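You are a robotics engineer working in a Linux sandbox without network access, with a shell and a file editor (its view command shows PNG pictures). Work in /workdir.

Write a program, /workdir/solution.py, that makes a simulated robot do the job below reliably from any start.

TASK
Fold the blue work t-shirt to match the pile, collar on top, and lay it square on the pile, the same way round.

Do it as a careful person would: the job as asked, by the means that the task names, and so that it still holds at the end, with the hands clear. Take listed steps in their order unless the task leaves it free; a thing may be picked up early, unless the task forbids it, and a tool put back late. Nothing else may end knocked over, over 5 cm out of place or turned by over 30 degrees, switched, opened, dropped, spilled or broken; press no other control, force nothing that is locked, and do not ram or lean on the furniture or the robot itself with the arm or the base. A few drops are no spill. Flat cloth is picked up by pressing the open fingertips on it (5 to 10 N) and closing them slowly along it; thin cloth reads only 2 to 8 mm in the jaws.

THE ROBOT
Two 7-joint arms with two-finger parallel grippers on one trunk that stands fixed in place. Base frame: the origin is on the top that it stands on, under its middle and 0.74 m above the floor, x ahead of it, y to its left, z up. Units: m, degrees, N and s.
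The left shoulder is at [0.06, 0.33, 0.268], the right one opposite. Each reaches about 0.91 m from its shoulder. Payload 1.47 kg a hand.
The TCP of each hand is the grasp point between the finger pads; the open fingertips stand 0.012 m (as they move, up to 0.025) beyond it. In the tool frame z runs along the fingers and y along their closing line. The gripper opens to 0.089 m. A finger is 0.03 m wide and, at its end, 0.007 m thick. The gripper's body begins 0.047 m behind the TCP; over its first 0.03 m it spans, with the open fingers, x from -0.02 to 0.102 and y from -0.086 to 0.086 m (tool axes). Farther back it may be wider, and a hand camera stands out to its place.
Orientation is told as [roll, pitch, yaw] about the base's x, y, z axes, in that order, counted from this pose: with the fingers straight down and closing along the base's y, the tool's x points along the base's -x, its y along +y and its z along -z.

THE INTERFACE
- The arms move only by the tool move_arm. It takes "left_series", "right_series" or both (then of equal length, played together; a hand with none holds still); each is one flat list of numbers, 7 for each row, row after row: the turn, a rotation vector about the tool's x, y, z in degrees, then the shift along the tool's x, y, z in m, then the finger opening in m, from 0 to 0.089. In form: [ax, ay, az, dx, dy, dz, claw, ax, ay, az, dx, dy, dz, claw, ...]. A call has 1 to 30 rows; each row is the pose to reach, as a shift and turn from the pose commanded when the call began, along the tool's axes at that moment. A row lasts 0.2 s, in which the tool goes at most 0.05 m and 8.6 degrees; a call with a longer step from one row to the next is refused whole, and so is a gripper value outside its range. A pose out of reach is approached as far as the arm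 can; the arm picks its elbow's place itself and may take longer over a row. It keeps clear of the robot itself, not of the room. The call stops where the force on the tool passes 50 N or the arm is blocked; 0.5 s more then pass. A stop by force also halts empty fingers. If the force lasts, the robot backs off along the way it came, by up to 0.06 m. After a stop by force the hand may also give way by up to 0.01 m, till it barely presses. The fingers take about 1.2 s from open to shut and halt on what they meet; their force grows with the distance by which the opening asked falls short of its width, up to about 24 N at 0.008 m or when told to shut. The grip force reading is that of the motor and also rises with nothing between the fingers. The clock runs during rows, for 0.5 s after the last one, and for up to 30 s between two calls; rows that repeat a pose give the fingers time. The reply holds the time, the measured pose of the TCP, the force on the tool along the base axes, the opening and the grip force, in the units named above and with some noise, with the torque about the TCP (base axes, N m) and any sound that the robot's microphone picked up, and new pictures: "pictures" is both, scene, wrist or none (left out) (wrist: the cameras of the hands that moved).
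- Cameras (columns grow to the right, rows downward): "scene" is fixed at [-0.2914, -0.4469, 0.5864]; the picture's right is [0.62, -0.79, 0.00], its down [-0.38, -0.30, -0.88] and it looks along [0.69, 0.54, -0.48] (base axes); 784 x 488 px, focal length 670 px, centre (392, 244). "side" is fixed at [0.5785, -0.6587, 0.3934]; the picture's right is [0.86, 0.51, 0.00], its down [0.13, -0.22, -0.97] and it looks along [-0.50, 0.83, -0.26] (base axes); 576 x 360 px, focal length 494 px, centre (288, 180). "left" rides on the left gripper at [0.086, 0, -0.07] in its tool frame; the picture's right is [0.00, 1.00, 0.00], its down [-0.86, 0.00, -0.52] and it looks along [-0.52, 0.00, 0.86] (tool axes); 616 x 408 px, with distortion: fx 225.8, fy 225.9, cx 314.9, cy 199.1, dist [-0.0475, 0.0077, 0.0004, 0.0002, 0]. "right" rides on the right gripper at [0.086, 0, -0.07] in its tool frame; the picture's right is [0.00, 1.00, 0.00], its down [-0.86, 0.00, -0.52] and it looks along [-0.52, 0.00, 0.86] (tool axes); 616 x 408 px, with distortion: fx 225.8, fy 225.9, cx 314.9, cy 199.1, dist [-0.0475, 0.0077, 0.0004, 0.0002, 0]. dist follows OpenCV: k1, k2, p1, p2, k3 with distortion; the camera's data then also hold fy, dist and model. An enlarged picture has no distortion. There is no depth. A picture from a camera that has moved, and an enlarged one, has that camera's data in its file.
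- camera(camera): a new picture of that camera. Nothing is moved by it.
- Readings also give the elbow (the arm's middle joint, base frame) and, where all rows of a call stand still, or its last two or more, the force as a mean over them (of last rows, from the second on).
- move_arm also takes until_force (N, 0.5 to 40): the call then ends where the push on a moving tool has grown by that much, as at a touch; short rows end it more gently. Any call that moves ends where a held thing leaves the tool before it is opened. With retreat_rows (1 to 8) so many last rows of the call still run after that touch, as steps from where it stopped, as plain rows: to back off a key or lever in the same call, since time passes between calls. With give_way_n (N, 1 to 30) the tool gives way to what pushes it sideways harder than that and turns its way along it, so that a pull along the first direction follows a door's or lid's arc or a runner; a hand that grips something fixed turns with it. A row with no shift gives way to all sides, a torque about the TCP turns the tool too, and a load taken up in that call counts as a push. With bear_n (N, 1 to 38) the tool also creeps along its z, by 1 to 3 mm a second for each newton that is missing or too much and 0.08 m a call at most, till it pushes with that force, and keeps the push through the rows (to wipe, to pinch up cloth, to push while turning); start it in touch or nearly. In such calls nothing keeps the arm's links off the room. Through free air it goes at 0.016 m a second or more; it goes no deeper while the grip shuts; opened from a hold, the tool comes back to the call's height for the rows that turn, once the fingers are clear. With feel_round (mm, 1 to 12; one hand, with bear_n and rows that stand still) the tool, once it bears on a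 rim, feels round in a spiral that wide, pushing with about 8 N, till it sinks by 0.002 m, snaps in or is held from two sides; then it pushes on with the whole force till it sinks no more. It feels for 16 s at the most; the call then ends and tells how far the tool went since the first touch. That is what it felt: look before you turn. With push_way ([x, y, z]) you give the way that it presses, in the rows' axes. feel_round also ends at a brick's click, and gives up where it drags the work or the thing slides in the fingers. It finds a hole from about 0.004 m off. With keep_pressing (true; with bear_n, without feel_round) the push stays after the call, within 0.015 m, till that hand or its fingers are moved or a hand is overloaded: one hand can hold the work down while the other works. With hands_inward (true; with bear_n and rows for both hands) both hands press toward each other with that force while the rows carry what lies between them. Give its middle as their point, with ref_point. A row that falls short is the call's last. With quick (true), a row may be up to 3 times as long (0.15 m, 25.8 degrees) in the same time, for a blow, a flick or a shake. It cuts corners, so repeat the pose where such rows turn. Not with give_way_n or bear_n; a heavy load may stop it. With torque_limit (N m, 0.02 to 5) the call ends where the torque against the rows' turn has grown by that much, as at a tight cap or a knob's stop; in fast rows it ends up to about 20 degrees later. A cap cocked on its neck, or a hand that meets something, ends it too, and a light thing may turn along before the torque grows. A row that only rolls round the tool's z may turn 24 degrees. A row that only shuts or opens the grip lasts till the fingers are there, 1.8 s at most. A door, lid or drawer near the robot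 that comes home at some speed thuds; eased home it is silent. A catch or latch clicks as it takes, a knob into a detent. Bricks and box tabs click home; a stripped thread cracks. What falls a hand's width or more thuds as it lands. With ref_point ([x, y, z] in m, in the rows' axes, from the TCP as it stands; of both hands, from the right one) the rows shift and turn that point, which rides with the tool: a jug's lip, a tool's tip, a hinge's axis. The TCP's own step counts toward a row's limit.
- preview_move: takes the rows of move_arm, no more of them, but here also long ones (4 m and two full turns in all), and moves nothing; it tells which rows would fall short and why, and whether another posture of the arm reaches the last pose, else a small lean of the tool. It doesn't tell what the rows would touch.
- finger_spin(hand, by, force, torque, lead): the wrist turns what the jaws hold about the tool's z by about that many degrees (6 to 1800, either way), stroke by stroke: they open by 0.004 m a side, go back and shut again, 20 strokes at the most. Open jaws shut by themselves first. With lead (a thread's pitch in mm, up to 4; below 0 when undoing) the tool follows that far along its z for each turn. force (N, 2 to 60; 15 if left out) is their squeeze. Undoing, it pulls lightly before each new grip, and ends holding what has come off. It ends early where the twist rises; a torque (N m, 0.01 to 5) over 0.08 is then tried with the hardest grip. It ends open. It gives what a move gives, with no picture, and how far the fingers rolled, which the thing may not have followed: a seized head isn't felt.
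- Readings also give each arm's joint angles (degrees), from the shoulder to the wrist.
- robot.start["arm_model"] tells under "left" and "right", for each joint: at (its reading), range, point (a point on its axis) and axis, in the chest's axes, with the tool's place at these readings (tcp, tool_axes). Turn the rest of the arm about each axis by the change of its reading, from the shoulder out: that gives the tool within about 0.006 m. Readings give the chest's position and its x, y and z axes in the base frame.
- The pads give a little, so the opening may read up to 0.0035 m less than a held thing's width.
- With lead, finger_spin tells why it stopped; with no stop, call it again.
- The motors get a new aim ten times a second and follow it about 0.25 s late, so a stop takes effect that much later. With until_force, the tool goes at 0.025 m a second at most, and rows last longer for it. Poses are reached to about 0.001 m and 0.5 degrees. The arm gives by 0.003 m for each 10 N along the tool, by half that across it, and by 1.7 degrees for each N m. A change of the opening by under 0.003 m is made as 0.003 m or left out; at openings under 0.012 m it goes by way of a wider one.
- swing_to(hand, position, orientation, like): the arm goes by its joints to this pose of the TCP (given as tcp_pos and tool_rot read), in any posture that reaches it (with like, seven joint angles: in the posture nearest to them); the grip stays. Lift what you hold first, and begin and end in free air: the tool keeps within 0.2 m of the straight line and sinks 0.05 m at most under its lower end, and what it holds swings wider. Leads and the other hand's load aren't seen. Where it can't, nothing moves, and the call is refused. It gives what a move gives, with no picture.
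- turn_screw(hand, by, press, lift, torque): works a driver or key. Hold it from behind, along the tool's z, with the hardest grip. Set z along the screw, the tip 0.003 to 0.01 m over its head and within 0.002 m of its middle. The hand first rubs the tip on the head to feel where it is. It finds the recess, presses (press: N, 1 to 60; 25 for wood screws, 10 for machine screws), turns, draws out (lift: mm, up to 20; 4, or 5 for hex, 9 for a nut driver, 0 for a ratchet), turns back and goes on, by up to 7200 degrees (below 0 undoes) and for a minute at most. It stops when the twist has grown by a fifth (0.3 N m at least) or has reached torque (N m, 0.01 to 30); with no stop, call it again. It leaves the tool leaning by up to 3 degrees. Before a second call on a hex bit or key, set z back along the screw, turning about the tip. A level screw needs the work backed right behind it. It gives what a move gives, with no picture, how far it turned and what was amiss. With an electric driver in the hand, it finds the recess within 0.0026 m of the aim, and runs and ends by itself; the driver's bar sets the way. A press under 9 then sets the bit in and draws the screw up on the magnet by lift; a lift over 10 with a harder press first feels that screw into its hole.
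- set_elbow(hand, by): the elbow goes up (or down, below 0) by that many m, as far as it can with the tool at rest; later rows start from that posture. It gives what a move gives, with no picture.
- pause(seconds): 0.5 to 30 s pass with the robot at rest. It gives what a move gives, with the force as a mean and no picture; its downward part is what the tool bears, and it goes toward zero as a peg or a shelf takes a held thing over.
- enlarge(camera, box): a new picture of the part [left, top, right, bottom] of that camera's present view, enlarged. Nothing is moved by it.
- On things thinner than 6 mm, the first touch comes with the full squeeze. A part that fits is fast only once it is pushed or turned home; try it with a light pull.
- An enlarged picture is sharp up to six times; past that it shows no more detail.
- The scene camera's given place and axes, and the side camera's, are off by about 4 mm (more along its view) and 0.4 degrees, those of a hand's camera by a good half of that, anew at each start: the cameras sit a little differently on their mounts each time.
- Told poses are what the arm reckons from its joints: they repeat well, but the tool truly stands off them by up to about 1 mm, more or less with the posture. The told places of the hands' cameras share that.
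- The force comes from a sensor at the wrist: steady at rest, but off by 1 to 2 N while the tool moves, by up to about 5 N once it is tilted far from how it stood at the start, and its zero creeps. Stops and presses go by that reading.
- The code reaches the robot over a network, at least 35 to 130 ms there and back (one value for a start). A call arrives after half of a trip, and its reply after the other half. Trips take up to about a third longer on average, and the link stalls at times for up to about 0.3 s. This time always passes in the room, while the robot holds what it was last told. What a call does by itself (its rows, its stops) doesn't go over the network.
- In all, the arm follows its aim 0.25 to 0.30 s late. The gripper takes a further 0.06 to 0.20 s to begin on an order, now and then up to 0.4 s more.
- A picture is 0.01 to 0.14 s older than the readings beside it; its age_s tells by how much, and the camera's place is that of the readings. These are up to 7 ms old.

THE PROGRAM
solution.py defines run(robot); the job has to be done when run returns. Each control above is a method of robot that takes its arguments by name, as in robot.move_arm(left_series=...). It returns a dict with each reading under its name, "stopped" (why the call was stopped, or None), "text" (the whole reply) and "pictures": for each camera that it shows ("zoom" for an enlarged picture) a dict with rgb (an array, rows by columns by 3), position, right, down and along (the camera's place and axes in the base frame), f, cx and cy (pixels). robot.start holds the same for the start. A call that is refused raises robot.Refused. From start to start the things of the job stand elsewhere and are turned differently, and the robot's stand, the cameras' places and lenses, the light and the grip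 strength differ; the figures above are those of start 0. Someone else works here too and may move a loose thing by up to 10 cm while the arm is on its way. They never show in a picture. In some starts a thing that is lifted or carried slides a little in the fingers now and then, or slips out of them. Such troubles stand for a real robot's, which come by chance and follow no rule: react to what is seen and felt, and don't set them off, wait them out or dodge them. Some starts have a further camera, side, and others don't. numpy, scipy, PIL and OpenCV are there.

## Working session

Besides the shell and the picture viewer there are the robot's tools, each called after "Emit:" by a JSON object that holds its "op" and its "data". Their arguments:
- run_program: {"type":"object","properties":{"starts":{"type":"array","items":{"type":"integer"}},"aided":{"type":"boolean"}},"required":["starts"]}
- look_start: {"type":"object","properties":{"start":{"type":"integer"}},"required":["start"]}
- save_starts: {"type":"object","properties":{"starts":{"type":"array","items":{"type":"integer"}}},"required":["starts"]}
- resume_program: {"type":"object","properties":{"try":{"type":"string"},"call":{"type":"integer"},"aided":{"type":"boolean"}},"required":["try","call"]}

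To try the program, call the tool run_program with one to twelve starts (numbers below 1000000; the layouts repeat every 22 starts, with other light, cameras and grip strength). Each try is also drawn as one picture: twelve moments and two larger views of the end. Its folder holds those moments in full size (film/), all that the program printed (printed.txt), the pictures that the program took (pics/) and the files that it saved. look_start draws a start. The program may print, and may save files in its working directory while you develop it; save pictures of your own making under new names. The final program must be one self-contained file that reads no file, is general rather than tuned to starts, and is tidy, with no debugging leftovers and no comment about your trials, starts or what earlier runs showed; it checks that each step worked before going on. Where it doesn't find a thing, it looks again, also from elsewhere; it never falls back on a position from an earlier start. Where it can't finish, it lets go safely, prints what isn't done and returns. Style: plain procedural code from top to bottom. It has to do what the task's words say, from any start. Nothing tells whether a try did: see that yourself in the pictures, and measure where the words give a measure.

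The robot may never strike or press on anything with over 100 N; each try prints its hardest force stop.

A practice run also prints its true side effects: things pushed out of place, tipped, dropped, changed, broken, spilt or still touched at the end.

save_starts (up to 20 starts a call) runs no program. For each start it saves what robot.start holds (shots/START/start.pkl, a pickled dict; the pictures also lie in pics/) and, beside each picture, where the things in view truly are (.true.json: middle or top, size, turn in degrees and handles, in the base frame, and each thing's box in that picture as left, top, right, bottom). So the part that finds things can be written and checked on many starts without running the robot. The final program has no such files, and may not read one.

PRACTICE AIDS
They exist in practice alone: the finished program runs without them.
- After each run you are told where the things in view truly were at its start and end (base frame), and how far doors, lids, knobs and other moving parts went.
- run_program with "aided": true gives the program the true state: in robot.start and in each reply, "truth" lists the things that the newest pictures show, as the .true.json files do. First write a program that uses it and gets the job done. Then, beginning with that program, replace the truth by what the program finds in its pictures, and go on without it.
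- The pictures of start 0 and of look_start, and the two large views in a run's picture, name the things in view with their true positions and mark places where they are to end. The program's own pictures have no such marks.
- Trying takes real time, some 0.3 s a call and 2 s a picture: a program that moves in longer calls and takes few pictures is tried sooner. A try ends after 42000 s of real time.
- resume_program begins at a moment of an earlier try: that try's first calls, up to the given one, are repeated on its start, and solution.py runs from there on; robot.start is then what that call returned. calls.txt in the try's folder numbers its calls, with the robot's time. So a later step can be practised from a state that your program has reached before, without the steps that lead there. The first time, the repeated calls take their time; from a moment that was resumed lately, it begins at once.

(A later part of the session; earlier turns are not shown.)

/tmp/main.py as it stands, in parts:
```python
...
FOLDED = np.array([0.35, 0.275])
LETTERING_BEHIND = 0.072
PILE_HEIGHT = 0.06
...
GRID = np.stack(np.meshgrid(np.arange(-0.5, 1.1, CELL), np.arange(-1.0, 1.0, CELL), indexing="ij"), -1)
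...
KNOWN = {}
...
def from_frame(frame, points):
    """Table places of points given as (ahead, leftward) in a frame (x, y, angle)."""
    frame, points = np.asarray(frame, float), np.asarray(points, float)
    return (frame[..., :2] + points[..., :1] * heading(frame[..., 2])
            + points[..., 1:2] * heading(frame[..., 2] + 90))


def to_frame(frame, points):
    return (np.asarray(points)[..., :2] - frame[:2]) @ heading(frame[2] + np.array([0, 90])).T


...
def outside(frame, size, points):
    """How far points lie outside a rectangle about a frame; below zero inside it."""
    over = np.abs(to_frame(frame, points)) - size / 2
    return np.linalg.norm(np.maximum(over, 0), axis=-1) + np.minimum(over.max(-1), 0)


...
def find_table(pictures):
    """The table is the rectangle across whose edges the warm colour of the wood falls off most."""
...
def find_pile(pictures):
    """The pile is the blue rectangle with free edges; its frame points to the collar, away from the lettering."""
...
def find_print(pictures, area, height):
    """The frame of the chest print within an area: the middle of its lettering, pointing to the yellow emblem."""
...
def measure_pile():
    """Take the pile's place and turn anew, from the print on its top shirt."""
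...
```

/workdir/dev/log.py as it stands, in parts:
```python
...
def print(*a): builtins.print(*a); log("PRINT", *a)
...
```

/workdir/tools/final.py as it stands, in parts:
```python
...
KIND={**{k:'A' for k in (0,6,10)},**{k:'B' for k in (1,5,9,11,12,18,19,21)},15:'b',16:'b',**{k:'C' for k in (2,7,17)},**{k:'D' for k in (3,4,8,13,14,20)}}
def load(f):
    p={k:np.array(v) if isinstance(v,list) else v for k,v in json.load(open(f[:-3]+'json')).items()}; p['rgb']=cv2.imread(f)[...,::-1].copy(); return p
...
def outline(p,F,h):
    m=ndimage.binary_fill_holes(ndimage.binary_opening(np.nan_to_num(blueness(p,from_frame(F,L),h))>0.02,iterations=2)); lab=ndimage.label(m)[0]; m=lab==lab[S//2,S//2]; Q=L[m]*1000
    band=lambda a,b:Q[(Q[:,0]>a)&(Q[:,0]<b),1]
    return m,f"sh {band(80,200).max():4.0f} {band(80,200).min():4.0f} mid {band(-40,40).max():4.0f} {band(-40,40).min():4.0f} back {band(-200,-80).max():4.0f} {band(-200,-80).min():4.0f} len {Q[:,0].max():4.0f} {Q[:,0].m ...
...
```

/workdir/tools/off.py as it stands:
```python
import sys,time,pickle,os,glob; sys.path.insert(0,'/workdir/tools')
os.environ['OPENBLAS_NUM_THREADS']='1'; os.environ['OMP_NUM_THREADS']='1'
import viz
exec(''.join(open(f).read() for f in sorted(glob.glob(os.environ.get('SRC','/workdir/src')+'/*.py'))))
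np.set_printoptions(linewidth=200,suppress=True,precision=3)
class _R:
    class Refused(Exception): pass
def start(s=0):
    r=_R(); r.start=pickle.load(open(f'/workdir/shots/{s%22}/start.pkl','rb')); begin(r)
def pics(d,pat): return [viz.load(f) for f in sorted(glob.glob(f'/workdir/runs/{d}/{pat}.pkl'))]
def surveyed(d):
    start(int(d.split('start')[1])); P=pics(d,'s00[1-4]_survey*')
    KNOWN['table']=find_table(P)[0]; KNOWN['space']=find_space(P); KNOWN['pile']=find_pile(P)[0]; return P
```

View /workdir/view/a.jpg

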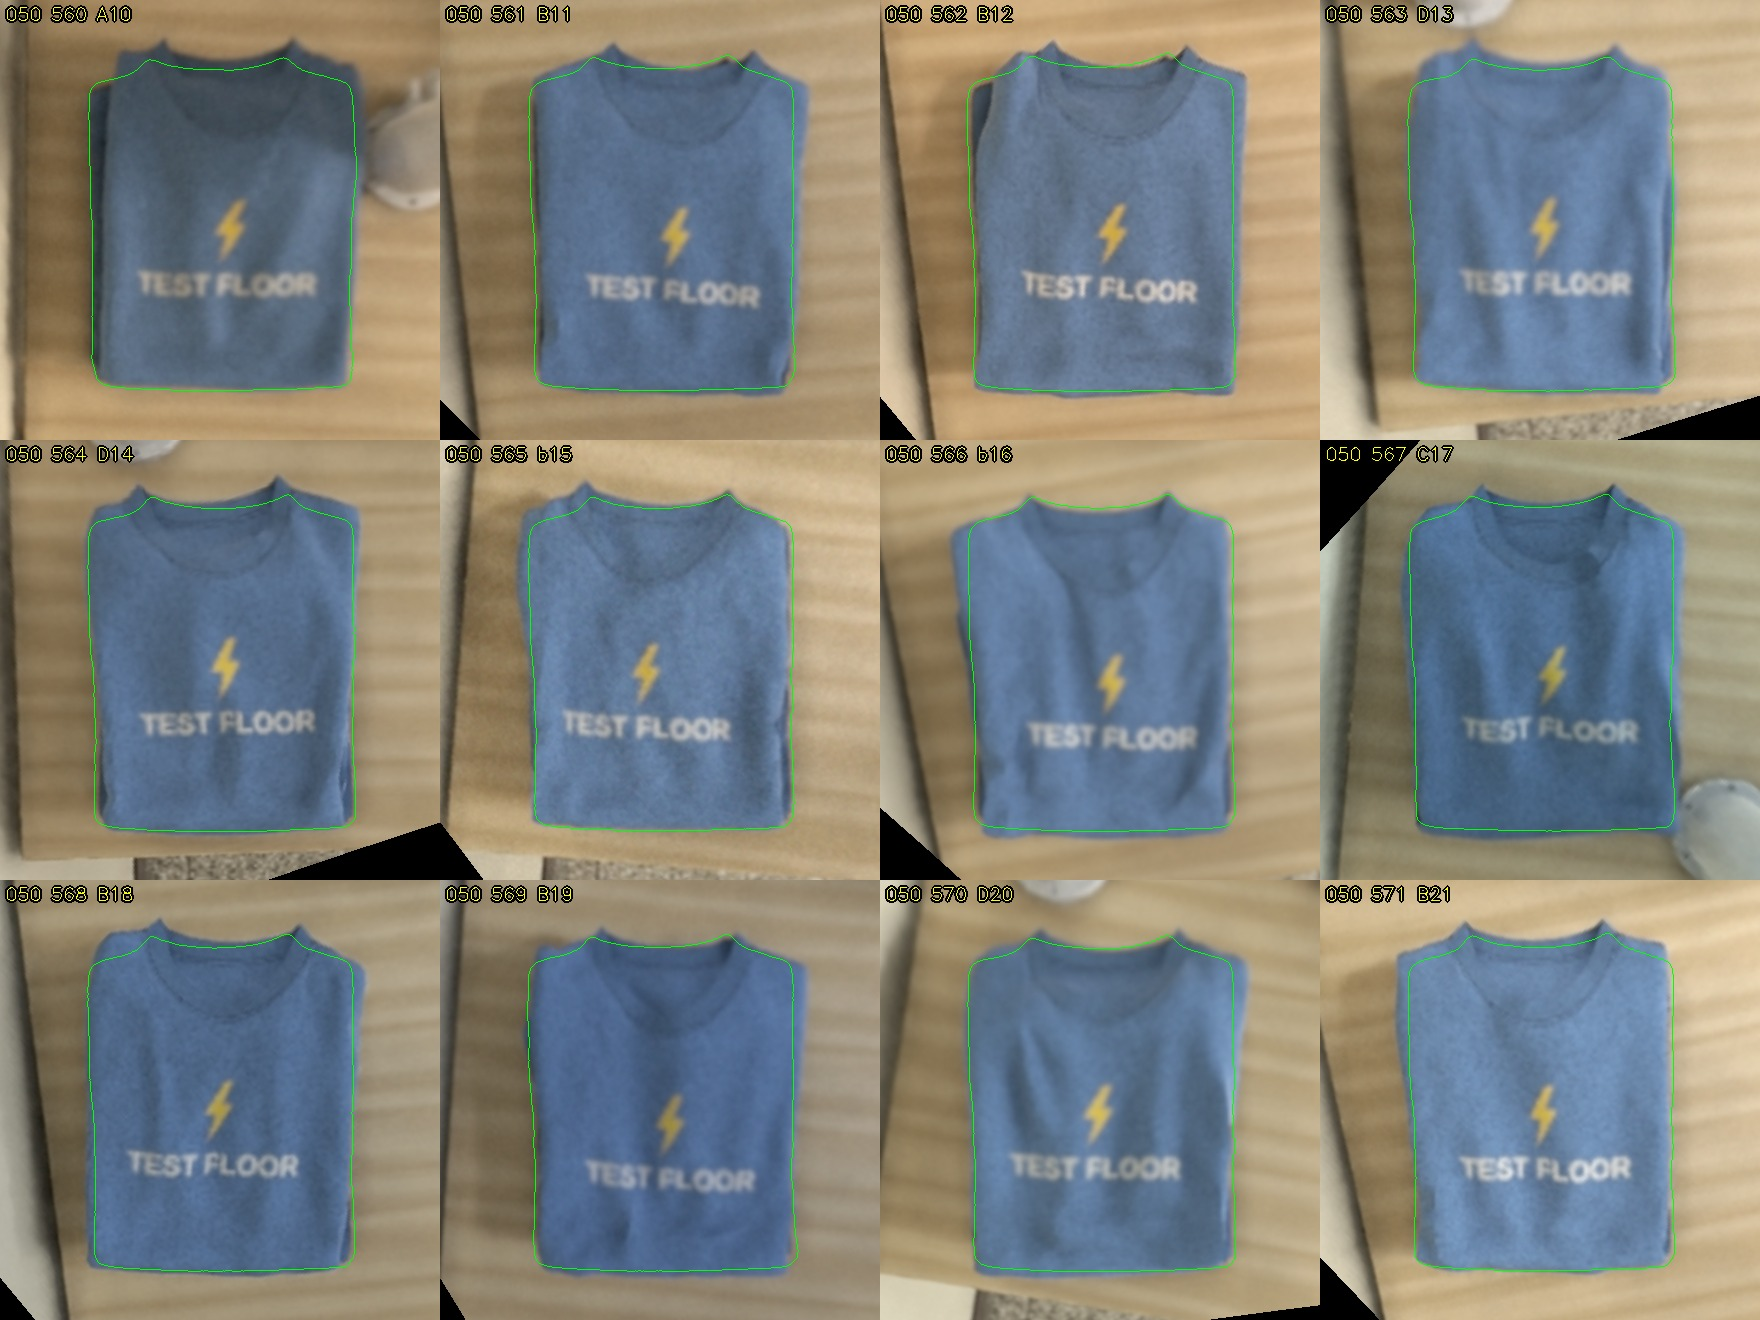

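```bash
cd /workdir
cp view/a.jpg view/a050.jpg; python3 tools/final.py '049*'; cat src/f_steps.py
```

```text
D20 049/548  sh  134 -139 mid  131 -136 back  130 -137 len  180 -181 | pile sh  138 -138 mid  137 -139 back  132 -140 len  171 -179 | over 18
B21 049/549  sh  136 -141 mid  133 -142 back  134 -138 len  186 -180 | pile sh  138 -138 mid  136 -138 back  132 -139 len  172 -178 | over 20
A0  049/550  sh  159 -136 mid  156 -141 back  130 -136 len  187 -180 | pile sh  137 -140 mid  135 -139 back  131 -138 len  170 -179 | over 23
B1  049/551  sh  135 -158 mid  137 -151 back  140 -145 len  186 -184 | pile sh  138 -139 mid  137 -139 back  132 -140 len  174 -179 | over 20
C2  049/552  sh  135 -150 mid  133 -148 back  130 -141 len  175 -184 | pile sh  138 -139 mid  137 -139 back  132 -137 len  175 -177 | over 12
D3  049/553  sh  146 -147 mid  137 -147 back  131 -138 len  184 -182 | pile sh  138 -138 mid  137 -139 back  132 -140 len  171 -179 | over 17
D4  049/554  sh  139 -152 mid  138 -146 back  133 -137 len  188 -186 | pile sh  139 -139 mid  138 -139 back  133 -141 len  172 -179 | over 21
B5  049/555  sh  133 -156 mid  131 -150 back  126 -139 len  175 -186 | pile sh  137 -138 mid  136 -139 back  131 -139 len  171 -178 | over 19
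A6  049/556  sh  140 -146 mid  133 -141 back  130 -139 len  182 -180 | pile sh  136 -142 mid  135 -138 back  131 -137 len  170 -178 | over 24
C7  049/557  sh  153 -134 mid  144 -133 back  132 -132 len  194 -183 | pile sh  138 -140 mid  136 -139 back  132 -138 len  175 -178 | over 25
D8  049/558  sh  138 -141 mid  134 -142 back  126 -136 len  192 -176 | pile sh  137 -137 mid  135 -138 back  131 -139 len  170 -178 | over 27
B9  049/559  sh  145 -147 mid  153 -143 back  148 -137 len  178 -192 | pile sh  139 -140 mid  137 -140 back  133 -141 len  175 -179 | over 18
# ---------------------------------------------------------------- looking round

# The lean and the outward turn of the resting hands for one look after another.
LOOKS = ((5, 0), (30, 0), (20, 45))


def overview(look):
    withdraw()
    swing(posture_for(rest_aims(*look)))
    return hand_pictures()


def look_for_shirt(height):
    """Pictures from above the table and the cells that the shirt covers. A step tried anew takes a further look."""
    pictures = []
    for look in LOOKS:
        pictures += overview(look)
        cloth = find_shirt(pictures, height)
        if cloth is not None and (look != LOOKS[0] or not KNOWN["retries"]):
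            return pictures, cloth
    raise Setback("the shirt is not to be seen on the table", survey)


def view_of_pile():
    """A picture from straight above the pile."""
    side, aims = pile_side(), rest_aims()
    way = KNOWN["pile"][:2] - KNOWN["shoulders"][side]
    reach = max(np.linalg.norm(way) - 0.06, 0.315)
    place = KNOWN["shoulders"][side] + reach * heading(bearing(way))
    aims[side] = aim((*place, 0.49), bearing(way), EXACT, min(90 * reach - 22, 18))
    set_out(posture_for(aims))
    return hand_pictures([side])


def measure_pile():
    """Take the pile's place and turn anew, from the print on its top shirt."""
    pictures = view_of_pile()
    KNOWN["space"] = np.maximum(KNOWN["space"], find_space(pictures))
    inner = depth_in(ndimage.binary_fill_holes(blue_map(pictures, GRID, PILE_HEIGHT) > BLUE)) > 0.03
    for _ in range(3):
        lettering = find_print(pictures, inner & (outside(KNOWN["pile"], FOLDED, GRID) < -0.015), PILE_HEIGHT)
        if lettering is None:
            raise Setback("the pile is not where it was")
        KNOWN["pile"] = moved(lettering, (LETTERING_BEHIND, 0))


# ---------------------------------------------------------------- the parts of a handling

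def approach(plans, cloth):
    """Hover over the cloth for the best plan that the robot finds in reach; gives that plan."""
    for plan in plans:
        if plan["clash"] < 3:
            set_out(plan["run"][0])
            if shortfall(plan["run"][1:]) < 0.003:
                break
    else:
        raise Setback("the arms do not reach")
    for side, picture in enumerate(hand_pictures()):
        near = np.linalg.norm(GRID - plan["aims"]["down"][-1][side, :2], axis=-1) < 0.08
        near &= outside(KNOWN["pile"], FOLDED, GRID) > 0.025
        tint = blueness(picture, GRID[near], 0.008)
        if np.where(cloth[near], tint < WOOD, tint > BLUE).sum() > 0.25 * np.isfinite(tint).sum():
            raise Setback("the shirt has been moved")
    return plan


def take(plan, opening, least):
    """Pinch the cloth and lift it; the jaws must read that width at least, which tells how many layers they have."""
    KNOWN.update(jaws=opening, plan=plan)
    follow(plan["down"], 0.02)
    pinch(opening)
    check_grip(least)
    for postures in plan["lift"][:1], plan["lift"][1:]:
        follow(postures)
        check_grip(0.0015)


def draw_taut(plan):
    """Part the hands till the cloth pulls, and fit the rest of the plan to that spread."""
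    slack, wide = (np.subtract(*plan["aims"][leg][-1][:, :3]) for leg in ("lift", "apart"))
    across, reserve = wide / np.linalg.norm(wide), np.linalg.norm(wide - slack)
    rows = np.zeros((2, 16, 7))
    for side, sign in enumerate((0.5, -0.5)):
        rows[side, :, 3:6] = np.linspace(0, sign * reserve * across @ pose_now(side)[1], 17)[1:]
    call("move_arm", left_series=rows[0].ravel().tolist(), right_series=rows[1].ravel().tolist(), until_force=3)
    check_grip(0.001)
    left, right = (held_point(place + FINGERTIP * axes[:, 2], axes) for place, axes in map(pose_now, (0, 1)))
    spread = (left - right) @ across - reserve / 7
    aims = np.concatenate([plan["aims"][leg] for leg in ("apart", "apart", "lay", "away")])
    excess = np.maximum((aims[:, 0, :3] - aims[:, 1, :3]) @ across - spread, 0)
    aims[:, :, :3] -= excess[:, None, None] * [across / 2, -across / 2]
    guess = np.concatenate([[readings("joint angles")] * 2, plan["lay"], plan["away"]])
    run = solve(aims, guess, 15, np.arange(len(aims))[:, None] > 0)[1]
    plan.update(lay=run[2:-1], away=run[-1:])


def fingers_in(plan, leg):
    """The way each hand's fingers point at each posture of a leg, as seen from above."""
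    return np.stack([arm_chain(side, plan[leg][:, side])[3][:, :2, 2] for side in (0, 1)], 1)


def allow_for_leans(plan):
    """Fit the way over the pile to how the hands will lean there.

    Fingers that point the way they go wind some cloth round their tips, so they must go less far. Fingers that have
    tilted toward the near hand since the pinch, more than the arch needs, swing the collar to that side.
    """
    near, tilts = pile_side(), []
    for leg, count in ("down", 2), ("lay", 4):
        aims = np.array(plan["aims"][leg])
        across = heading(bearing(aims[0, near] - aims[0, 1 - near]))
        tilts.append(np.degrees(np.arcsin(fingers_in(plan, leg)[:count] @ across)).sum(1).mean())
    way = heading(plan["hem"])
    aims[..., :2] -= 0.03 * np.maximum(fingers_in(plan, "lay") @ way, 0)[..., None] * way
    aims[:5, :, :2] -= np.clip(0.0006 * (tilts[1] - tilts[0] - 10), 0, 0.012) * across
    plan["aims"]["lay"] = aims


def lay_down(plan, pace=0.04):
    follow(plan["lay"][:3], pace)
    follow(plan["lay"][3:], pace)
    check_grip(0.001)
    set_jaws([0.035])
    KNOWN.update(plan=None, hem=plan["hem"])
    follow(plan["away"])


def stand_back():
    """Take the cloth back to where it was pinched and let go of it."""
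    plan, KNOWN["plan"] = KNOWN["plan"], None
    if plan is None:
        return
    run = np.concatenate([plan["lift"], plan["lay"]])
    if tips_now()[:, 2].min() > 0.04:
        reached = np.linalg.norm(tips_of(run) - tips_now(), axis=-1).sum(1).argmin()
        for posture in *run[:reached][::-1], plan["down"].mean(0):
            follow(posture[None])
    set_jaws([0.035])
    follow(plan["hover"])


# ---------------------------------------------------------------- the steps

def survey():
    """Find the table and the pile."""
    swing(posture_for(rest_aims()))
    pictures = hand_pictures()
    for look in LOOKS[1:]:
        pictures += overview(look)
        table, contrast = find_table(pictures)
        pile, filled = find_pile(pictures)
        if contrast > 0.1 and filled > 0.82:
            break
    else:
        raise Setback("the table or the pile is not to be seen")
    KNOWN.update(table=table, pile=pile)
    KNOWN["space"] = find_space(pictures)
    measure_pile()


def open_hem():
    """Hang the shirt from its sleeves and lay it down with its hem open."""
    _, cloth = look_for_shirt(0.012)
    free = cloth & (free_room(GRID, 0.1) > 0.04)
    if KNOWN["hem"] is None:
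        ends, collar, lay = far_ends(free), KNOWN["pile"][2], FROM_SLEEVES
    else:
        ends, collar, lay = corners_toward(free, KNOWN["hem"] + 180), KNOWN["hem"] + 180, FROM_SHOULDERS
    routes = sleeve_routes(just_inside(free, ends), 0 if abs(wrapped(collar)) < 90 else 180, lay)
    plan = approach(ranked(routes, 30), cloth)
    take(plan, 0.045, 0.0015)
    draw_taut(plan)
    lay_down(plan)


def lay_flat():
    """Hang the shirt from its hem and lay it down flat."""
    _, cloth = look_for_shirt(0.004)
    corners = corners_toward(cloth, KNOWN["hem"])
    if not 0.2 < np.linalg.norm(corners[0] - corners[1]) < SHIRT_WIDTH + 0.04:
        raise Setback("the hem's corners are not to be seen", open_hem)
    hem = wrapped(bearing(corners[0] - corners[1]) - 90)
    points = corners - (0.04 + 0.006 * min(KNOWN["retries"], 2)) * heading(hem + np.array([45, -45]))
    plan = approach(ranked(hem_routes(points, 0 if abs(hem) < 90 else 180), 15), cloth)
    take(plan, 0.05, 0.0025)
    draw_taut(plan)
    lay_down(plan)


def fold_line(pictures, cloth, waist, sign):
    """The ends of the left (1) or the right (-1) side fold, and the doubt whether that shoulder lies flat: not above 1."""
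    neck, misfit = find_shoulder(cloth, waist[2], sign)
    shoulder = edge_along(cloth, from_frame(neck, (-0.1, 0.94 * sign * FOLD_ASIDE)), neck[2])
    shoulder -= SHOULDER_INSET * heading(neck[2])
    hem = edge_along(cloth, from_frame(waist, (0, sign * FOLD_ASIDE)), waist[2] + 180) + HEM_INSET * heading(waist[2])
    return np.array([shoulder, hem]), max(misfit / 0.004, creases(pictures, cloth, shoulder) / 0.016)


def fold_sides():
    """Fold both sides of the shirt under it."""
    pictures, cloth = look_for_shirt(0.004)
    corners = corners_toward(cloth, KNOWN["hem"])
    collar = bearing(corners[0] - corners[1]) + 90
    sides = np.array([edge_along(cloth, corners.mean(0) + HEM_INSET * heading(collar), collar + turn) for turn in (90, -90)])
    if abs(np.linalg.norm(sides[0] - sides[1]) - SHIRT_WIDTH) > 0.06:
        raise Setback("the hem does not lie open", open_hem)
    lines, doubts = zip(*[fold_line(pictures, cloth, (*sides.mean(0), collar), sign) for sign in (1, -1)])
    plans = ranked(strip_routes(lines, doubts), 30)
    if plans[0]["doubt"] > 1 + 0.3 * KNOWN["retries"] or plans[0]["clash"] > 1:
        raise Setback("no shoulder lies flat and in reach", open_hem)
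    plan = approach(plans, cloth)
    take(plan, 0.06, 0.0025)
    draw_taut(plan)
    lay_down(plan)


def lay_on_pile():
    """Halve the shirt and lay it on the pile."""
    if KNOWN["retries"]:
        withdraw()
        survey()
    else:
        measure_pile()
    pictures, cloth = look_for_shirt(0.008)
    cloth = without_notches(cloth)
    lettering = find_print(pictures, depth_in(cloth) > 0.02, 0.012)
    if lettering is None:
        raise Setback("the print is not on top")
    sides = np.array([[edge_along(cloth, from_frame(lettering, (ahead, 0)), lettering[2] + turn) for turn in (90, -90)]
                      for ahead in np.linspace(-0.3, 0.14, 16)])
    widths = np.linalg.norm(sides[:, 0] - sides[:, 1], axis=1)
    even = np.abs(widths - np.median(widths)) < 0.025
    if even.mean() < 0.4 or abs(np.median(widths) - 2 * FOLD_ASIDE) > 0.05:
        raise Setback("the sides are not folded evenly")
    slope, aside = np.polyfit(*to_frame(lettering, sides[even].mean(1)).T, 1)
    crease = moved(lettering, (-CREASE_BEHIND, aside - CREASE_BEHIND * slope), np.degrees(slope) / 2)
    plan = approach((plan for ease in (0, 0.5, 1) for plan in ranked(pile_routes(crease, ease), 60)), cloth)
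    take(plan, 0.07, 0.0025)
    allow_for_leans(plan)
    draw_taut(plan)
    lay_down(plan, 0.02)


def flaw_on_pile():
    """What is amiss with the shirt on the pile, if anything."""
    pile, pictures = KNOWN["pile"], view_of_pile()
    withdraw()
    lettering = find_print(pictures, outside(pile, FOLDED, GRID) < -0.02, PILE_HEIGHT + 0.03)
    if lettering is None:
        return "its print is not on top"
    patches = ndimage.label(ndimage.binary_opening(blue_map(pictures, GRID, PILE_HEIGHT + 0.01) > BLUE, iterations=2))[0]
    stack = GRID[patches == np.median(patches[outside(pile, FOLDED, GRID) < 0])]
    overhang = outside(pile, FOLDED + 0.01, stack).max()
    shift = np.abs(to_frame(pile, from_frame(lettering, (LETTERING_BEHIND, 0)))).max()
    turn = abs(wrapped(lettering[2] - pile[2]))
    if overhang > 0.025 or shift > 0.03 or turn > 10:
        return f"it hangs over by {overhang:.3f} m, and its print is {shift:.3f} m and {turn:.0f} degrees off"
    return None


def check_pile():
    """Check that the folded shirt lies square on the pile."""
    flaw = flaw_on_pile()
    if flaw:
        print(f"Not done: the shirt does not lie square on the pile; {flaw}.")


def begin(robot):
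    chest = np.array(robot.start["chest position"])
    arms = [{name: np.array(value, float) for name, value in robot.start["arm_model"][hand].items()} for hand in HANDS]
    KNOWN.update(robot=robot, reply=robot.start, chest=chest, arms=arms, jaws=WIDE_OPEN, plan=None, hem=None,
                 shoulders=np.array([(chest + arm["point"][0])[:2] for arm in arms]),
                 space=np.ones(GRID.shape[:2]), pile=np.array([9.0, 9.0, 0.0]))
    for side, mirror in enumerate((1, -1)):
        upright = arm_chain(side, np.zeros((1, 7)))[1][0, RIDES_ON]
        arms[side]["balls"] = np.einsum("bji,bj->bi", upright, ARM_BALLS[:, 1:4] * [1, mirror, 1])


def give_up():
    """Put down what the hands hold, stand clear and say so."""
    try:
        stand_back()
        withdraw()
    except (Setback, KNOWN["robot"].Refused):
        set_jaws([0.035])
    print("Not done: the shirt is not folded and on the pile.")


def run(robot):
    begin(robot)
    steps = [survey, open_hem, lay_flat, fold_sides, lay_on_pile, check_pile]
    done, setbacks = 0, []
    while done < len(steps):
        try:
            stand_back()
            KNOWN["retries"] = setbacks.count(done)
            steps[done]()
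            done += 1
        except (Setback, robot.Refused) as setback:
            print(f"Setback in {steps[done].__name__}: {setback.args[0]}")
            setbacks.append(done)
            if setbacks.count(done) == 3 or len(setbacks) == 7:
                return give_up()
            done = min([done] + [steps.index(step) for step in setback.args[1:] if step in steps])
```

```bash
cd /workdir && ls src && cat src/a_head.py && cat tools/build.sh
```

```text
a_head.py
b_plan.py
c_move.py
d_see.py
e_route.py
f_steps.py
"""Fold the t-shirt like those on the pile and lay it on top of them.

The shirt is handled four times, each time with both hands:
1. It is hung from its sleeves and laid down so that the hem lies open.
2. It is hung from the hem and laid down front up, with the shoulders flat.
3. It is hung from one side fold and laid down over the other: a strip as wide as the pile.
4. The strip is hung from its middle, which halves it, and is laid on the pile, collar first.

Places are in the base frame, in m and degrees. Pairs are in the order left hand, right hand.
"""
import itertools
import re

import cv2
import numpy as np
from scipy import ndimage, sparse
from scipy.linalg import block_diag
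from scipy.spatial.transform import Rotation, Slerp

HANDS = ("left", "right")
WIDE_OPEN = 0.089
FINGERTIP = 0.0246
REACH = 0.914

SHIRT_WIDTH = 0.48
FOLDED = np.array([0.35, 0.275])
LETTERING_BEHIND = 0.072
PILE_HEIGHT = 0.06
TABLE = np.array([1.2, 0.7])

# Maps of the workplace, as seen from above, have a value for each of these places.
CELL = 0.002
GRID = np.stack(np.meshgrid(np.arange(-0.5, 1.1, CELL), np.arange(-1.0, 1.0, CELL), indexing="ij"), -1)

# What the program knows: the robot, its last reply, its arms, the table and the pile.
KNOWN = {}
RANDOM = np.random.default_rng(0)


class Setback(Exception):
    """A step did not work. A second argument names the step to go back to."""


# ---------------------------------------------------------------- plane geometry

def heading(angle):
    return np.stack([np.cos(np.radians(angle)), np.sin(np.radians(angle))], -1)


def bearing(vector):
    return np.degrees(np.arctan2(vector[..., 1], vector[..., 0]))


def wrapped(angle):
    return (angle + 180) % 360 - 180


def from_frame(frame, points):
    """Table places of points given as (ahead, leftward) in a frame (x, y, angle)."""
    frame, points = np.asarray(frame, float), np.asarray(points, float)
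    return (frame[..., :2] + points[..., :1] * heading(frame[..., 2])
            + points[..., 1:2] * heading(frame[..., 2] + 90))


def to_frame(frame, points):
    return (np.asarray(points)[..., :2] - frame[:2]) @ heading(frame[2] + np.array([0, 90])).T


def moved(frame, point, turn=0.0):
    return np.array([*from_frame(frame, point), frame[2] + turn])


def mirrored(points):
    return np.array([(ahead, sign * aside) for ahead, aside in points for sign in (1, -1)])


def outside(frame, size, points):
    """How far points lie outside a rectangle about a frame; below zero inside it."""
    over = np.abs(to_frame(frame, points)) - size / 2
    return np.linalg.norm(np.maximum(over, 0), axis=-1) + np.minimum(over.max(-1), 0)


def looked_up(values, points):
    """The values of a map at some points."""
    cells = (points[..., :2] - GRID[0, 0]) / CELL
    return ndimage.map_coordinates(values, np.moveaxis(cells, -1, 0), order=1, mode="nearest")


cd /workdir; cat src/*.py > /tmp/main.py
if [ "$1" = final ]; then cp /tmp/main.py solution.py; else cat /tmp/main.py dev/log.py $@ > solution.py; fi
python3 -m pyflakes solution.py 2>/dev/null; python3 -c "import solution" && wc -l /tmp/main.py; rm -rf __pycache__
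```

```bash
cd /workdir && cat src/e_route.py
```

```text
# ---------------------------------------------------------------- routes for two hands with the shirt

HOVER = 0.13

# The side folds run this far from the shirt's middle. The strip is narrower than the pile, as it spreads on the way there.
FOLD_ASIDE = 0.128
# A side fold is held this far from the shoulder's edge and from the hem, with about this span between the hands.
SHOULDER_INSET, HEM_INSET, SPAN = 0.024, 0.055, 0.57
# The strip is held this far behind its lettering.
CREASE_BEHIND = 0.108
# It is held this far to either side of its middle: with the arms free, with one arm cramped, and at the most.
# Held wider, its sides swing out; held closer, its collar buckles.
FREE_HOLD, CRAMPED_HOLD, WIDEST_HOLD = 0.057, 0.063, 0.074

# The ways that lay the hem open, as (ahead, height, widest spread), by where the shirt is held.
FROM_SLEEVES = [(-0.035, 0.56, 0.65), (0.085, 0.43, 0.63), (0.185, 0.32, 0.61), (0.21, 0.21, 0.56), (0.175, 0.08, 0.5)]
FROM_SHOULDERS = [(-0.045, 0.62, 0.56), (0.0, 0.5, 0.56), (0.19, 0.3, 0.53), (0.24, 0.2, 0.52), (0.24, 0.08, 0.5)]


def free_room(places, overhang):
    """How far places lie from the pile, the robot's feet and a line that far beyond the table's edges."""
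    room = np.minimum(overhang - outside(KNOWN["table"], TABLE, places), outside(KNOWN["pile"], FOLDED - 0.03, places) - 0.01)
    for x, y, _, radius in STAND_BALLS[STAND_BALLS[:, 2] < 0.15]:
        room = np.minimum(room, np.linalg.norm(places - (x, y), axis=-1) - radius + 0.01)
    return room


def places_for(outline, stations, ahead, count, overhang=0.0):
    """Good frames, pointing roughly to the bearing ahead, for laying cloth down; each with a cost.

    The outline of the cloth is given for the frame's left half, the stations of the hands as pairs.
    """
    spots, step, half = GRID[::3, ::3], 3 * CELL, 80
    room = np.float32(free_room(spots, overhang))
    inside = room > 0
    found = []
    for off in range(-60, 61, 5):
        corners = np.int32(np.round(from_frame((0, 0, ahead + off), mirrored(outline)) / step + half))
        shape = cv2.fillConvexPoly(np.zeros((2 * half + 1,) * 2, np.uint8), cv2.convexHull(corners), 1).T
        gaps = cv2.erode(room, shape)[inside]
        frames = np.c_[spots[inside], np.full(len(gaps), ahead + off)]
        hands = left_first(from_frame(frames[:, None, None], np.reshape(stations, (-1, 2, 2))))
        reach, to_other = (np.linalg.norm(hands - KNOWN["shoulders"][::order], axis=-1) for order in (1, -1))
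        strain = ((0.21 / np.minimum(reach, to_other)) ** 4 + (reach / 0.62) ** 8
                  + (np.maximum(0.05 - outside(KNOWN["pile"], FOLDED, hands), 0) / 0.02) ** 2
                  + (np.maximum(0.09 - looked_up(KNOWN["space"], hands), 0) / 0.03) ** 2)
        costs = (np.maximum(0.04 - gaps, 0) / 0.017) ** 3 + strain.sum((1, 2)) + (off / 35) ** 2
        found.append((costs.min(), off, frames[costs.argmin()]))
    chosen = []
    for cost, _, frame in sorted(found):
        if all(abs(frame[2] - other[2]) >= 20 and cost < least + 8 for least, other in chosen):
            chosen.append((cost, frame))
    return chosen[:count]


def hands_at(frame, ahead, spread):
    """Places for the two hands, side by side across a frame."""
    return left_first(from_frame(frame, mirrored([(ahead, spread / 2)])))


def left_first(points):
    return np.take_along_axis(points, np.argsort(-points[..., 1:], -2), -2)


def tip_rise(lean):
    """How far the middle of a leaning fingertip stands above its lower edge."""
    return 0.017 * np.sin(np.radians(np.abs(lean)))


def stop(points, height, grips, firmness):
    """Aims for both hands. A grip is a facing, counted from the line from the right hand to the left, and a lean."""
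    line = bearing(points[0] - points[1])
    return np.array([aim((*point, height + tip_rise(lean)), line + turn, firmness, lean)
                     for point, (turn, lean) in zip(points, grips)])


def upright_grips(*facings):
    return itertools.product([(facing, 0) for facing in facings], repeat=2)


def part_way(first, last, share):
    """Two hands' places on the way between two pairs of places; they turn so that the arms don't cross."""
    lines = np.array([first[0] - first[1], last[0] - last[1]])
    shares = np.array([1 - share, share])
    line = heading(90 + shares @ wrapped(bearing(lines) - 90)) * (shares @ np.linalg.norm(lines, axis=1))
    return shares @ [first.mean(0), last.mean(0)] + np.outer([0.5, -0.5], line)


def route(price, points, grips, pinching, lift, frame, slack, lay, hem, berths=(0.22, 0.22)):
    """The aims for the legs of one handling: down to two points, up through (share of the way, height)
    to a slack spread, apart, along a frame through (ahead, height, widest spread), and away.

    The hem then lies toward the given bearing. On the way up each shoulder is given a berth by its
    own hand and by the other.
    """
    laid = [(hands_at(frame, ahead, spread), height) for ahead, height, spread in [(*lay[0][:2], slack), *lay]]
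    lifted = [(part_way(points, laid[0][0], share), height) for share, height in lift]
    for (pair, height), side in itertools.product(lifted, (0, 1)):
        ways = np.linspace(pair[side], pair[1 - side], 9) - KNOWN["shoulders"][side]
        lacks = np.linspace(*berths, 9) / np.linalg.norm(ways, axis=1) - 1
        pair += ways[lacks.argmax()] * max(lacks.max(), 0) * min(height / 0.3, 1)
    legs = {"hover": [stop(points, HOVER, grips, LEAVING)],
            "down": [stop(points, height, grips, pinching) for height in (0.06, 0.008)],
            "lift": [stop(*each, grips, CARRYING) for each in lifted] + [stop(*laid[0], grips, LAYING)],
            "apart": [stop(*laid[1], grips, LAYING)],
            "lay": [stop(*each, grips, LAYING) for each in laid[2:]],
            "away": [stop(laid[-1][0], laid[-1][1] + 0.1, grips, LEAVING)]}
    return {"price": price, "hem": wrapped(hem), "aims": legs}


def solved(route, guess, rounds):
    """A route made into a plan, with a cost and with postures for each leg, improved from a guess at them."""
    cost, run = solve(np.concatenate(list(route["aims"].values())), guess, rounds)
    legs = np.split(run, np.cumsum([len(aims) for aims in route["aims"].values()]))
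    taken = as_followed(run)
    clash, drift = crowding(taken, 0), np.abs(taken[::4] - run).max()
    cost += route["price"] + crowding(taken, 1) / 3 + 5 * clash + max(drift - 5, 0) / 2
    return dict(route, **dict(zip(route["aims"], legs)), run=run, cost=cost, clash=clash)


def ranked(routes, tries, keep=4):
    """The best plans for some routes, each of which has a price; the best first.

    Each further try takes the best plan for one of the better routes and begins it with one arm held differently.
    While the best plan is poor, up to four times as many tries are made.
    """
    def distinct(plans):
        kept = []
        for plan in sorted(plans, key=lambda plan: plan["cost"]):
            if all(np.abs(plan["run"] - other["run"]).max() > 30 for other in kept):
                kept.append(plan)
        return kept

    plans = distinct(solved(each, first_guess(np.concatenate(list(each["aims"].values()))), 8) for each in routes)
    for number in range(1, 4 * tries + 1):
        leaders = [plan for rank, plan in enumerate(plans)
                   if all(plan["aims"] is not other["aims"] for other in plans[:rank])]
        plan = leaders[(RANDOM.geometric(0.3) - 1) % len(leaders)]
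        aims, side = np.concatenate(list(plan["aims"].values())), RANDOM.integers(2)
        posture = plan["run"][0].copy()
        posture[side] = first_guess(aims[:1])[0, side] + RANDOM.normal(0, [25, 10, 40, 5, 30, 15, 30])
        plans = distinct(plans + [solved(plan, tracked(aims, posture), 8)])
        if number % tries == 0:
            plans = distinct(plans + [solved(plan, plan["run"], 40) for plan in plans[:keep]])
            if plans[0]["cost"] < plans[0]["price"] + 50:
                break
    return plans[:keep]


def sleeve_routes(ends, ahead, lay):
    """Routes for laying the hem open along that way, with the collar roughly toward the bearing ahead."""
    _, height, spread = lay[0]
    lift = [(0.12, 0.13), (0.35, 0.27), (0.6, 0.4), (0.85, height - 0.06)]
    outline = [(-0.075, 0.24), (0.14, 0.29), (0.2, 0.26), (0.305, 0.1)]
    stations = mirrored([(-0.04, 0.3), (0, 0.215), (0.17, 0.3), (0.21, 0.25)])
    slack = min(np.linalg.norm(ends[0] - ends[1]), spread - 0.1)
    return [route(price, left_first(ends), grips, PLUCKING, lift, frame, slack, lay, frame[2] + 180)
            for price, frame in places_for(outline, stations, ahead, 2)
            for grips in upright_grips(0, -90, 180)]


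def hem_routes(corners, ahead):
    """Routes for laying the shirt flat, with a pleat to shorten it and the hem roughly toward the bearing ahead."""
    lift = [(0.05, 0.14), (0.2, 0.30), (0.45, 0.46), (0.72, 0.61)]
    lay = [(-0.01, 0.695, 0.44)] + [(ahead, height, 0.423) for ahead, height in [
        (0.1, 0.555), (0.195, 0.44), (0.24, 0.39), (0.088, 0.235), (0.215, 0.13), (0.298, 0.048), (0.321, 0.014)]]
    outline = [(-0.01, 0.07), (0.075, 0.2), (0.14, 0.28), (0.23, 0.3), (0.375, 0.24)]
    stations = mirrored([(0.02, 0.215), (0.1, 0.215), (0.32, 0.215)])
    slack = min(np.linalg.norm(corners[0] - corners[1]), 0.39)
    return [route(price, left_first(corners), grips, PLUCKING, lift, frame, slack, lay, frame[2])
            for price, frame in places_for(outline, stations, ahead, 3, 0.01)
            for grips in upright_grips(ahead + 135, ahead + 45)]


def strip_routes(fold_lines, doubts):
    """Routes for the side folds from the ends (shoulder, hem) of the left and the right fold line.

    Each line comes with a doubt whether its shoulder lies flat.
    """
    lift = [(0.05, 0.13), (0.25, 0.27), (0.5, 0.38), (0.75, 0.46)]
    lay = [(ahead, height, SPAN + 0.02) for ahead, height in [
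        (0.097, 0.504), (-0.028, 0.363), (-0.114, 0.303), (-0.135, 0.244), (-0.012, 0.137), (0.044, 0.076), (0.101, 0.018)]]
    outline = [(-SPAN / 2 - 0.035, 0.13), (SPAN / 2 + 0.015, 0.13), (SPAN / 2 + 0.045, 0.07)]
    stations = [((SPAN / 2, aside), (-SPAN / 2, aside)) for aside in (-FOLD_ASIDE, 0, FOLD_ASIDE)]
    stations.append(mirrored([(-0.03, 0.13)]))
    strips = sorted((price + onward_cost(moved(strip, (-0.04, 0))), tuple(strip))
                    for collar in (90, -90) for price, strip in places_for(outline, stations, collar, 3, 0.03))
    return [dict(route(price + 60 * doubt ** 3, line if strip[2] > 0 else line[::-1], grips, PINCHING, lift,
                       moved(strip, (0, 0), turn), SPAN - 0.04, lay, strip[2] + 180), doubt=doubt)
            for price, strip in strips[:3] for turn, line, doubt in zip((90, -90), fold_lines, doubts)
            for grips in upright_grips(0, 180)]


def crease_grips(far, beyond, ease):
    """Ways to hold the strip: the grips at the pinch and the leans over the pile.

    A hand that leans outward more than it did at the pinch pushes its side of the strip in. So a hand that must lean,
    for its reach or to leave room for the other, does so from the start, and the other rights itself on the way.
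    """
    lean = np.interp(beyond, (-0.1, -0.01), (25, 45))
    manners = [((lean - 25 * ease, lean), (10, 0))] + [((0, -5), (20, 28))] * int(beyond < -0.1)
    for manner, senses in itertools.product(manners, itertools.product((1, -1), repeat=2)):
        first, last = np.roll(manner, far, 0).T * senses
        if last.min() > -30:
            yield [(180 * (side != (senses[side] > 0)), first[side]) for side in (0, 1)], last


def pile_routes(crease, ease=0.0):
    """Routes onto the pile from the frame in the middle of the strip's crease.

    The collar is let down beyond the pile, as far as the arms allow, and is drawn smooth over the pile's edge.
    The hands twist the strip into one arch for that. Where the near arm stands in the way or the far one lacks reach,
    the far hand holds the strip nearer to its edge. The strip drifts toward a far hand that leans or holds wide, so both
    hands keep to the other side; where they can't, the far hand dips, which swings the collar away from it.
    With more ease, up to 1, less is asked of the arms.
    """
    pile, far = KNOWN["pile"], 1 - pile_side()
    (ahead, aside), (near_ahead, near_aside) = to_frame(pile, KNOWN["shoulders"][[far, 1 - far]])
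    beyond = abs(aside) - reach_left(ahead - 0.17, 0.33)
    hold = np.interp(np.hypot(near_ahead, near_aside), (0.4, 0.5), (CRAMPED_HOLD, FREE_HOLD))
    room, wider = 0.215 - 0.05 * ease, np.clip((beyond - hold) / 3, 0, WIDEST_HOLD - hold)
    if near_ahead > 0:
        room = np.clip(near_ahead + (0.095 if abs(near_aside) > FOLDED[1] / 2 else -0.113), 0.155, room)
        wider = max(wider, np.interp(room, (0.2, 0.215), (0.007, 0.002)))
    holds, gap = np.sign(aside) * np.roll([hold + wider, -hold], far), abs(aside) - hold - wider
    touch = np.clip(ahead + reach_left(gap - min(5 * wider, 0.036), 0.33), 0.155, room)
    lift = [(0, 0.2), (0.08, 0.37), (0.28, 0.425), (0.48, 0.425), (0.67, 0.425), (0.84, 0.425)]
    way = [(0.006 - touch, 0.355), (-touch, 0.33), (0.028 - touch, 0.27), (0.02 - touch / 2, 0.21), (0.025, 0.15),
           (0.08, 0.1), (0.11, 0.06), (0.132, 0.04), (0.15, 0.025)]
    lay = [(along, PILE_HEIGHT + height, np.ptp(holds) + 0.01) for along, height in way]
    drift = 0.002 + 0.6 * wider
    routes = []
    for grips, leans in crease_grips(far, beyond, ease):
        routes.append(route(0, from_frame(crease, np.c_[[0, 0], holds]), grips, HALVING, lift,
                            moved(pile, (0, holds.mean()), 180), np.ptp(holds) - 0.01, lay, pile[2] + 180, (0.26, 0.16)))
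        legs = routes[-1]["aims"]
        for aims, (along, height) in zip(legs["lift"][-1:] + legs["apart"] + legs["lay"], way[:1] + way):
            shift = min(np.interp(height, (0.025, 0.1), (0, drift)), reach_left(ahead + along, height) - gap)
            dip = max(drift + gap - reach_left(ahead - touch, 0.33), 0) / 2.2 * np.interp(height, (0.04, 0.27), (0, 1))
            aims[:, :2] -= shift * heading(pile[2] + 90 * np.sign(aside))
            aims[:, 2] += tip_rise(leans) - tip_rise(aims[:, 4]) - dip * np.sign(holds * aside)
            aims[:, 3] += 22 * (1 - ease) * np.sign(holds) * np.interp(height, (0.1, 0.27), (0, 1))
            aims[:, 4], aims[:, 5:] = leans, ARCHING
    return routes


def reach_left(across, height):
    """How far a hand reaches one way when it is that far from its shoulder the other way, and that high over the pile."""
    return np.sqrt(max(REACH ** 2 - across ** 2 - (PILE_HEIGHT + height - KNOWN["chest"][2]) ** 2, 0))


def pile_side():
    """The arm that stands nearer to the pile."""
    return np.linalg.norm(KNOWN["shoulders"] - KNOWN["pile"][:2], axis=1).argmin()


def onward_cost(crease):
    """How hard it would be to bring a strip with that crease over the pile."""
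    routes = [dict(each, aims={leg: each["aims"][leg] for leg in ("hover", "down", "lift")}) for each in pile_routes(crease)]
    return ranked(routes, 8, 2)[0]["cost"]
```

```bash
cd /workdir && cat > tools/ends.py <<'EOF'
# where the pack's two ends lie against the pile's, by bands across the pile
src=open('/workdir/tools/final.py').read().split("for d in sorted(sum(")[0]; exec(src)
TRUE={561:(.582,-.392),562:(.559,-.438),563:(.366,-.266),564:(.367,-.236),565:(.558,-.352),566:(.528,-.394),567:(.251,.57),568:(.578,-.443),569:(.563,-.408),570:(.355,-.235),571:(.54,-.445)}
R=[]
for d in sorted(sum([glob.glob('runs/'+a) for a in sys.argv[1].split(',')],[])):
    s=int(d.split('start')[1]); start(s)
    P=[load(f) for f in sorted(glob.glob(d+'/kept/*t.png')) if '/000_' not in f]
    KNOWN['table']=find_table(P[:4])[0]; KNOWN['pile']=find_pile(P[:4])[0]
    V=[p for p in P[4:] if np.linalg.norm(p['position']-P[4]['position'])<.04]
    view_of_pile=lambda:[V[0]]; measure_pile(); F=KNOWN['pile']
    m0,_=outline(V[0],F,.055); m1,_=outline(V[-1],F,.07)
    def ends(m):
        Q=L[m]*1000; b=lambda a,c:Q[(Q[:,1]>a)&(Q[:,1]<c),0]
        return np.array([b(100,115).max(),b(-10,10).max(),b(-115,-100).max(),b(100,115).min(),b(-10,10).min(),b(-115,-100).min()])
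    let=find_print([V[-1]],outside(F,FOLDED,GRID)<-0.02,PILE_HEIGHT+0.03); pr=to_frame(F,from_frame(let,(LETTERING_BEHIND,0)))*1000
    e=ends(m1)-ends(m0); R.append([*e,*pr])
    print(f'{KIND[s%22]}{s%22:<2} {s}',' '.join(f'{v:4.0f}' for v in R[-1]), np.round(to_frame(F,np.array(TRUE[s]))*1000) if s in TRUE else '')
print('mean',np.round(np.mean(R,0),1)); print('sd',np.round(np.std(R,0),1))
EOF
python3 tools/ends.py '049*,050*'
```

```text
D20 548   18    4    4   -3   -2   -1    6   13 
B21 549   19    6   17    0   -2   -4    6  -14 
A0  550   20    9   24   -4   -1    2    8    3 
B1  551   17    8   14   -2   -5   -5    4   -4 
C2  552   -2   -3    6   -2   -7   -4   -4  -17 
D3  553   13    6   13    3   -3   -6    8   -8 
D4  554   20   10   13   -3   -7   -4    4   -3 
B5  555    9   -1    6   -5   -7   -8   -4    7 
A6  556   18    8   21   -1   -2    4    3   18 
C7  557   20   18   14   -5   -2    1    8   10 
D8  558   28   16   24    2    2    2   12  -10 
B9  559    3   -4    4  -12   -7  -15   -3   -7 
A10 560   26    9   20    2    1    0    6   -4 
B11 561   10    4   20   -1   -3   -8    1  -18 [0. 1.]
B12 562    8    3   17   -4   -6   -7    4  -14 [1. 1.]
D13 563   27    7   10    1   -2   -5    6   -8 [-0.  1.]
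D14 564   16    9   17   -2   -4   -1    7   -8 [ 2. -0.]
b15 565   20    4    3    2    0   -2    5    9 [-5.  0.]
b16 566    2   -5    0  -11   -8   -7   -5  -16 [ 4. -1.]
C17 567   11    5   12   -7   -7   -3    3  -11 [ 3. -4.]
B18 568   25    7   10   -2   -4   -3    7    5 [-3.  2.]
B19 569    8    1    4   -5   -6   -8   -6  -16 [ 1. -1.]
D20 570   10   -1    8   -8   -5   -1    2    2 [ 1. -1.]
B21 571   16    8   14   -2   -1    0    3   -8 [-3.  2.]
mean [15.1  5.5 12.2 -3.  -3.8 -3.6  3.4 -4.1]
sd [ 7.8  5.6  6.6  3.9  2.9  4.2  4.7 10.1]
```

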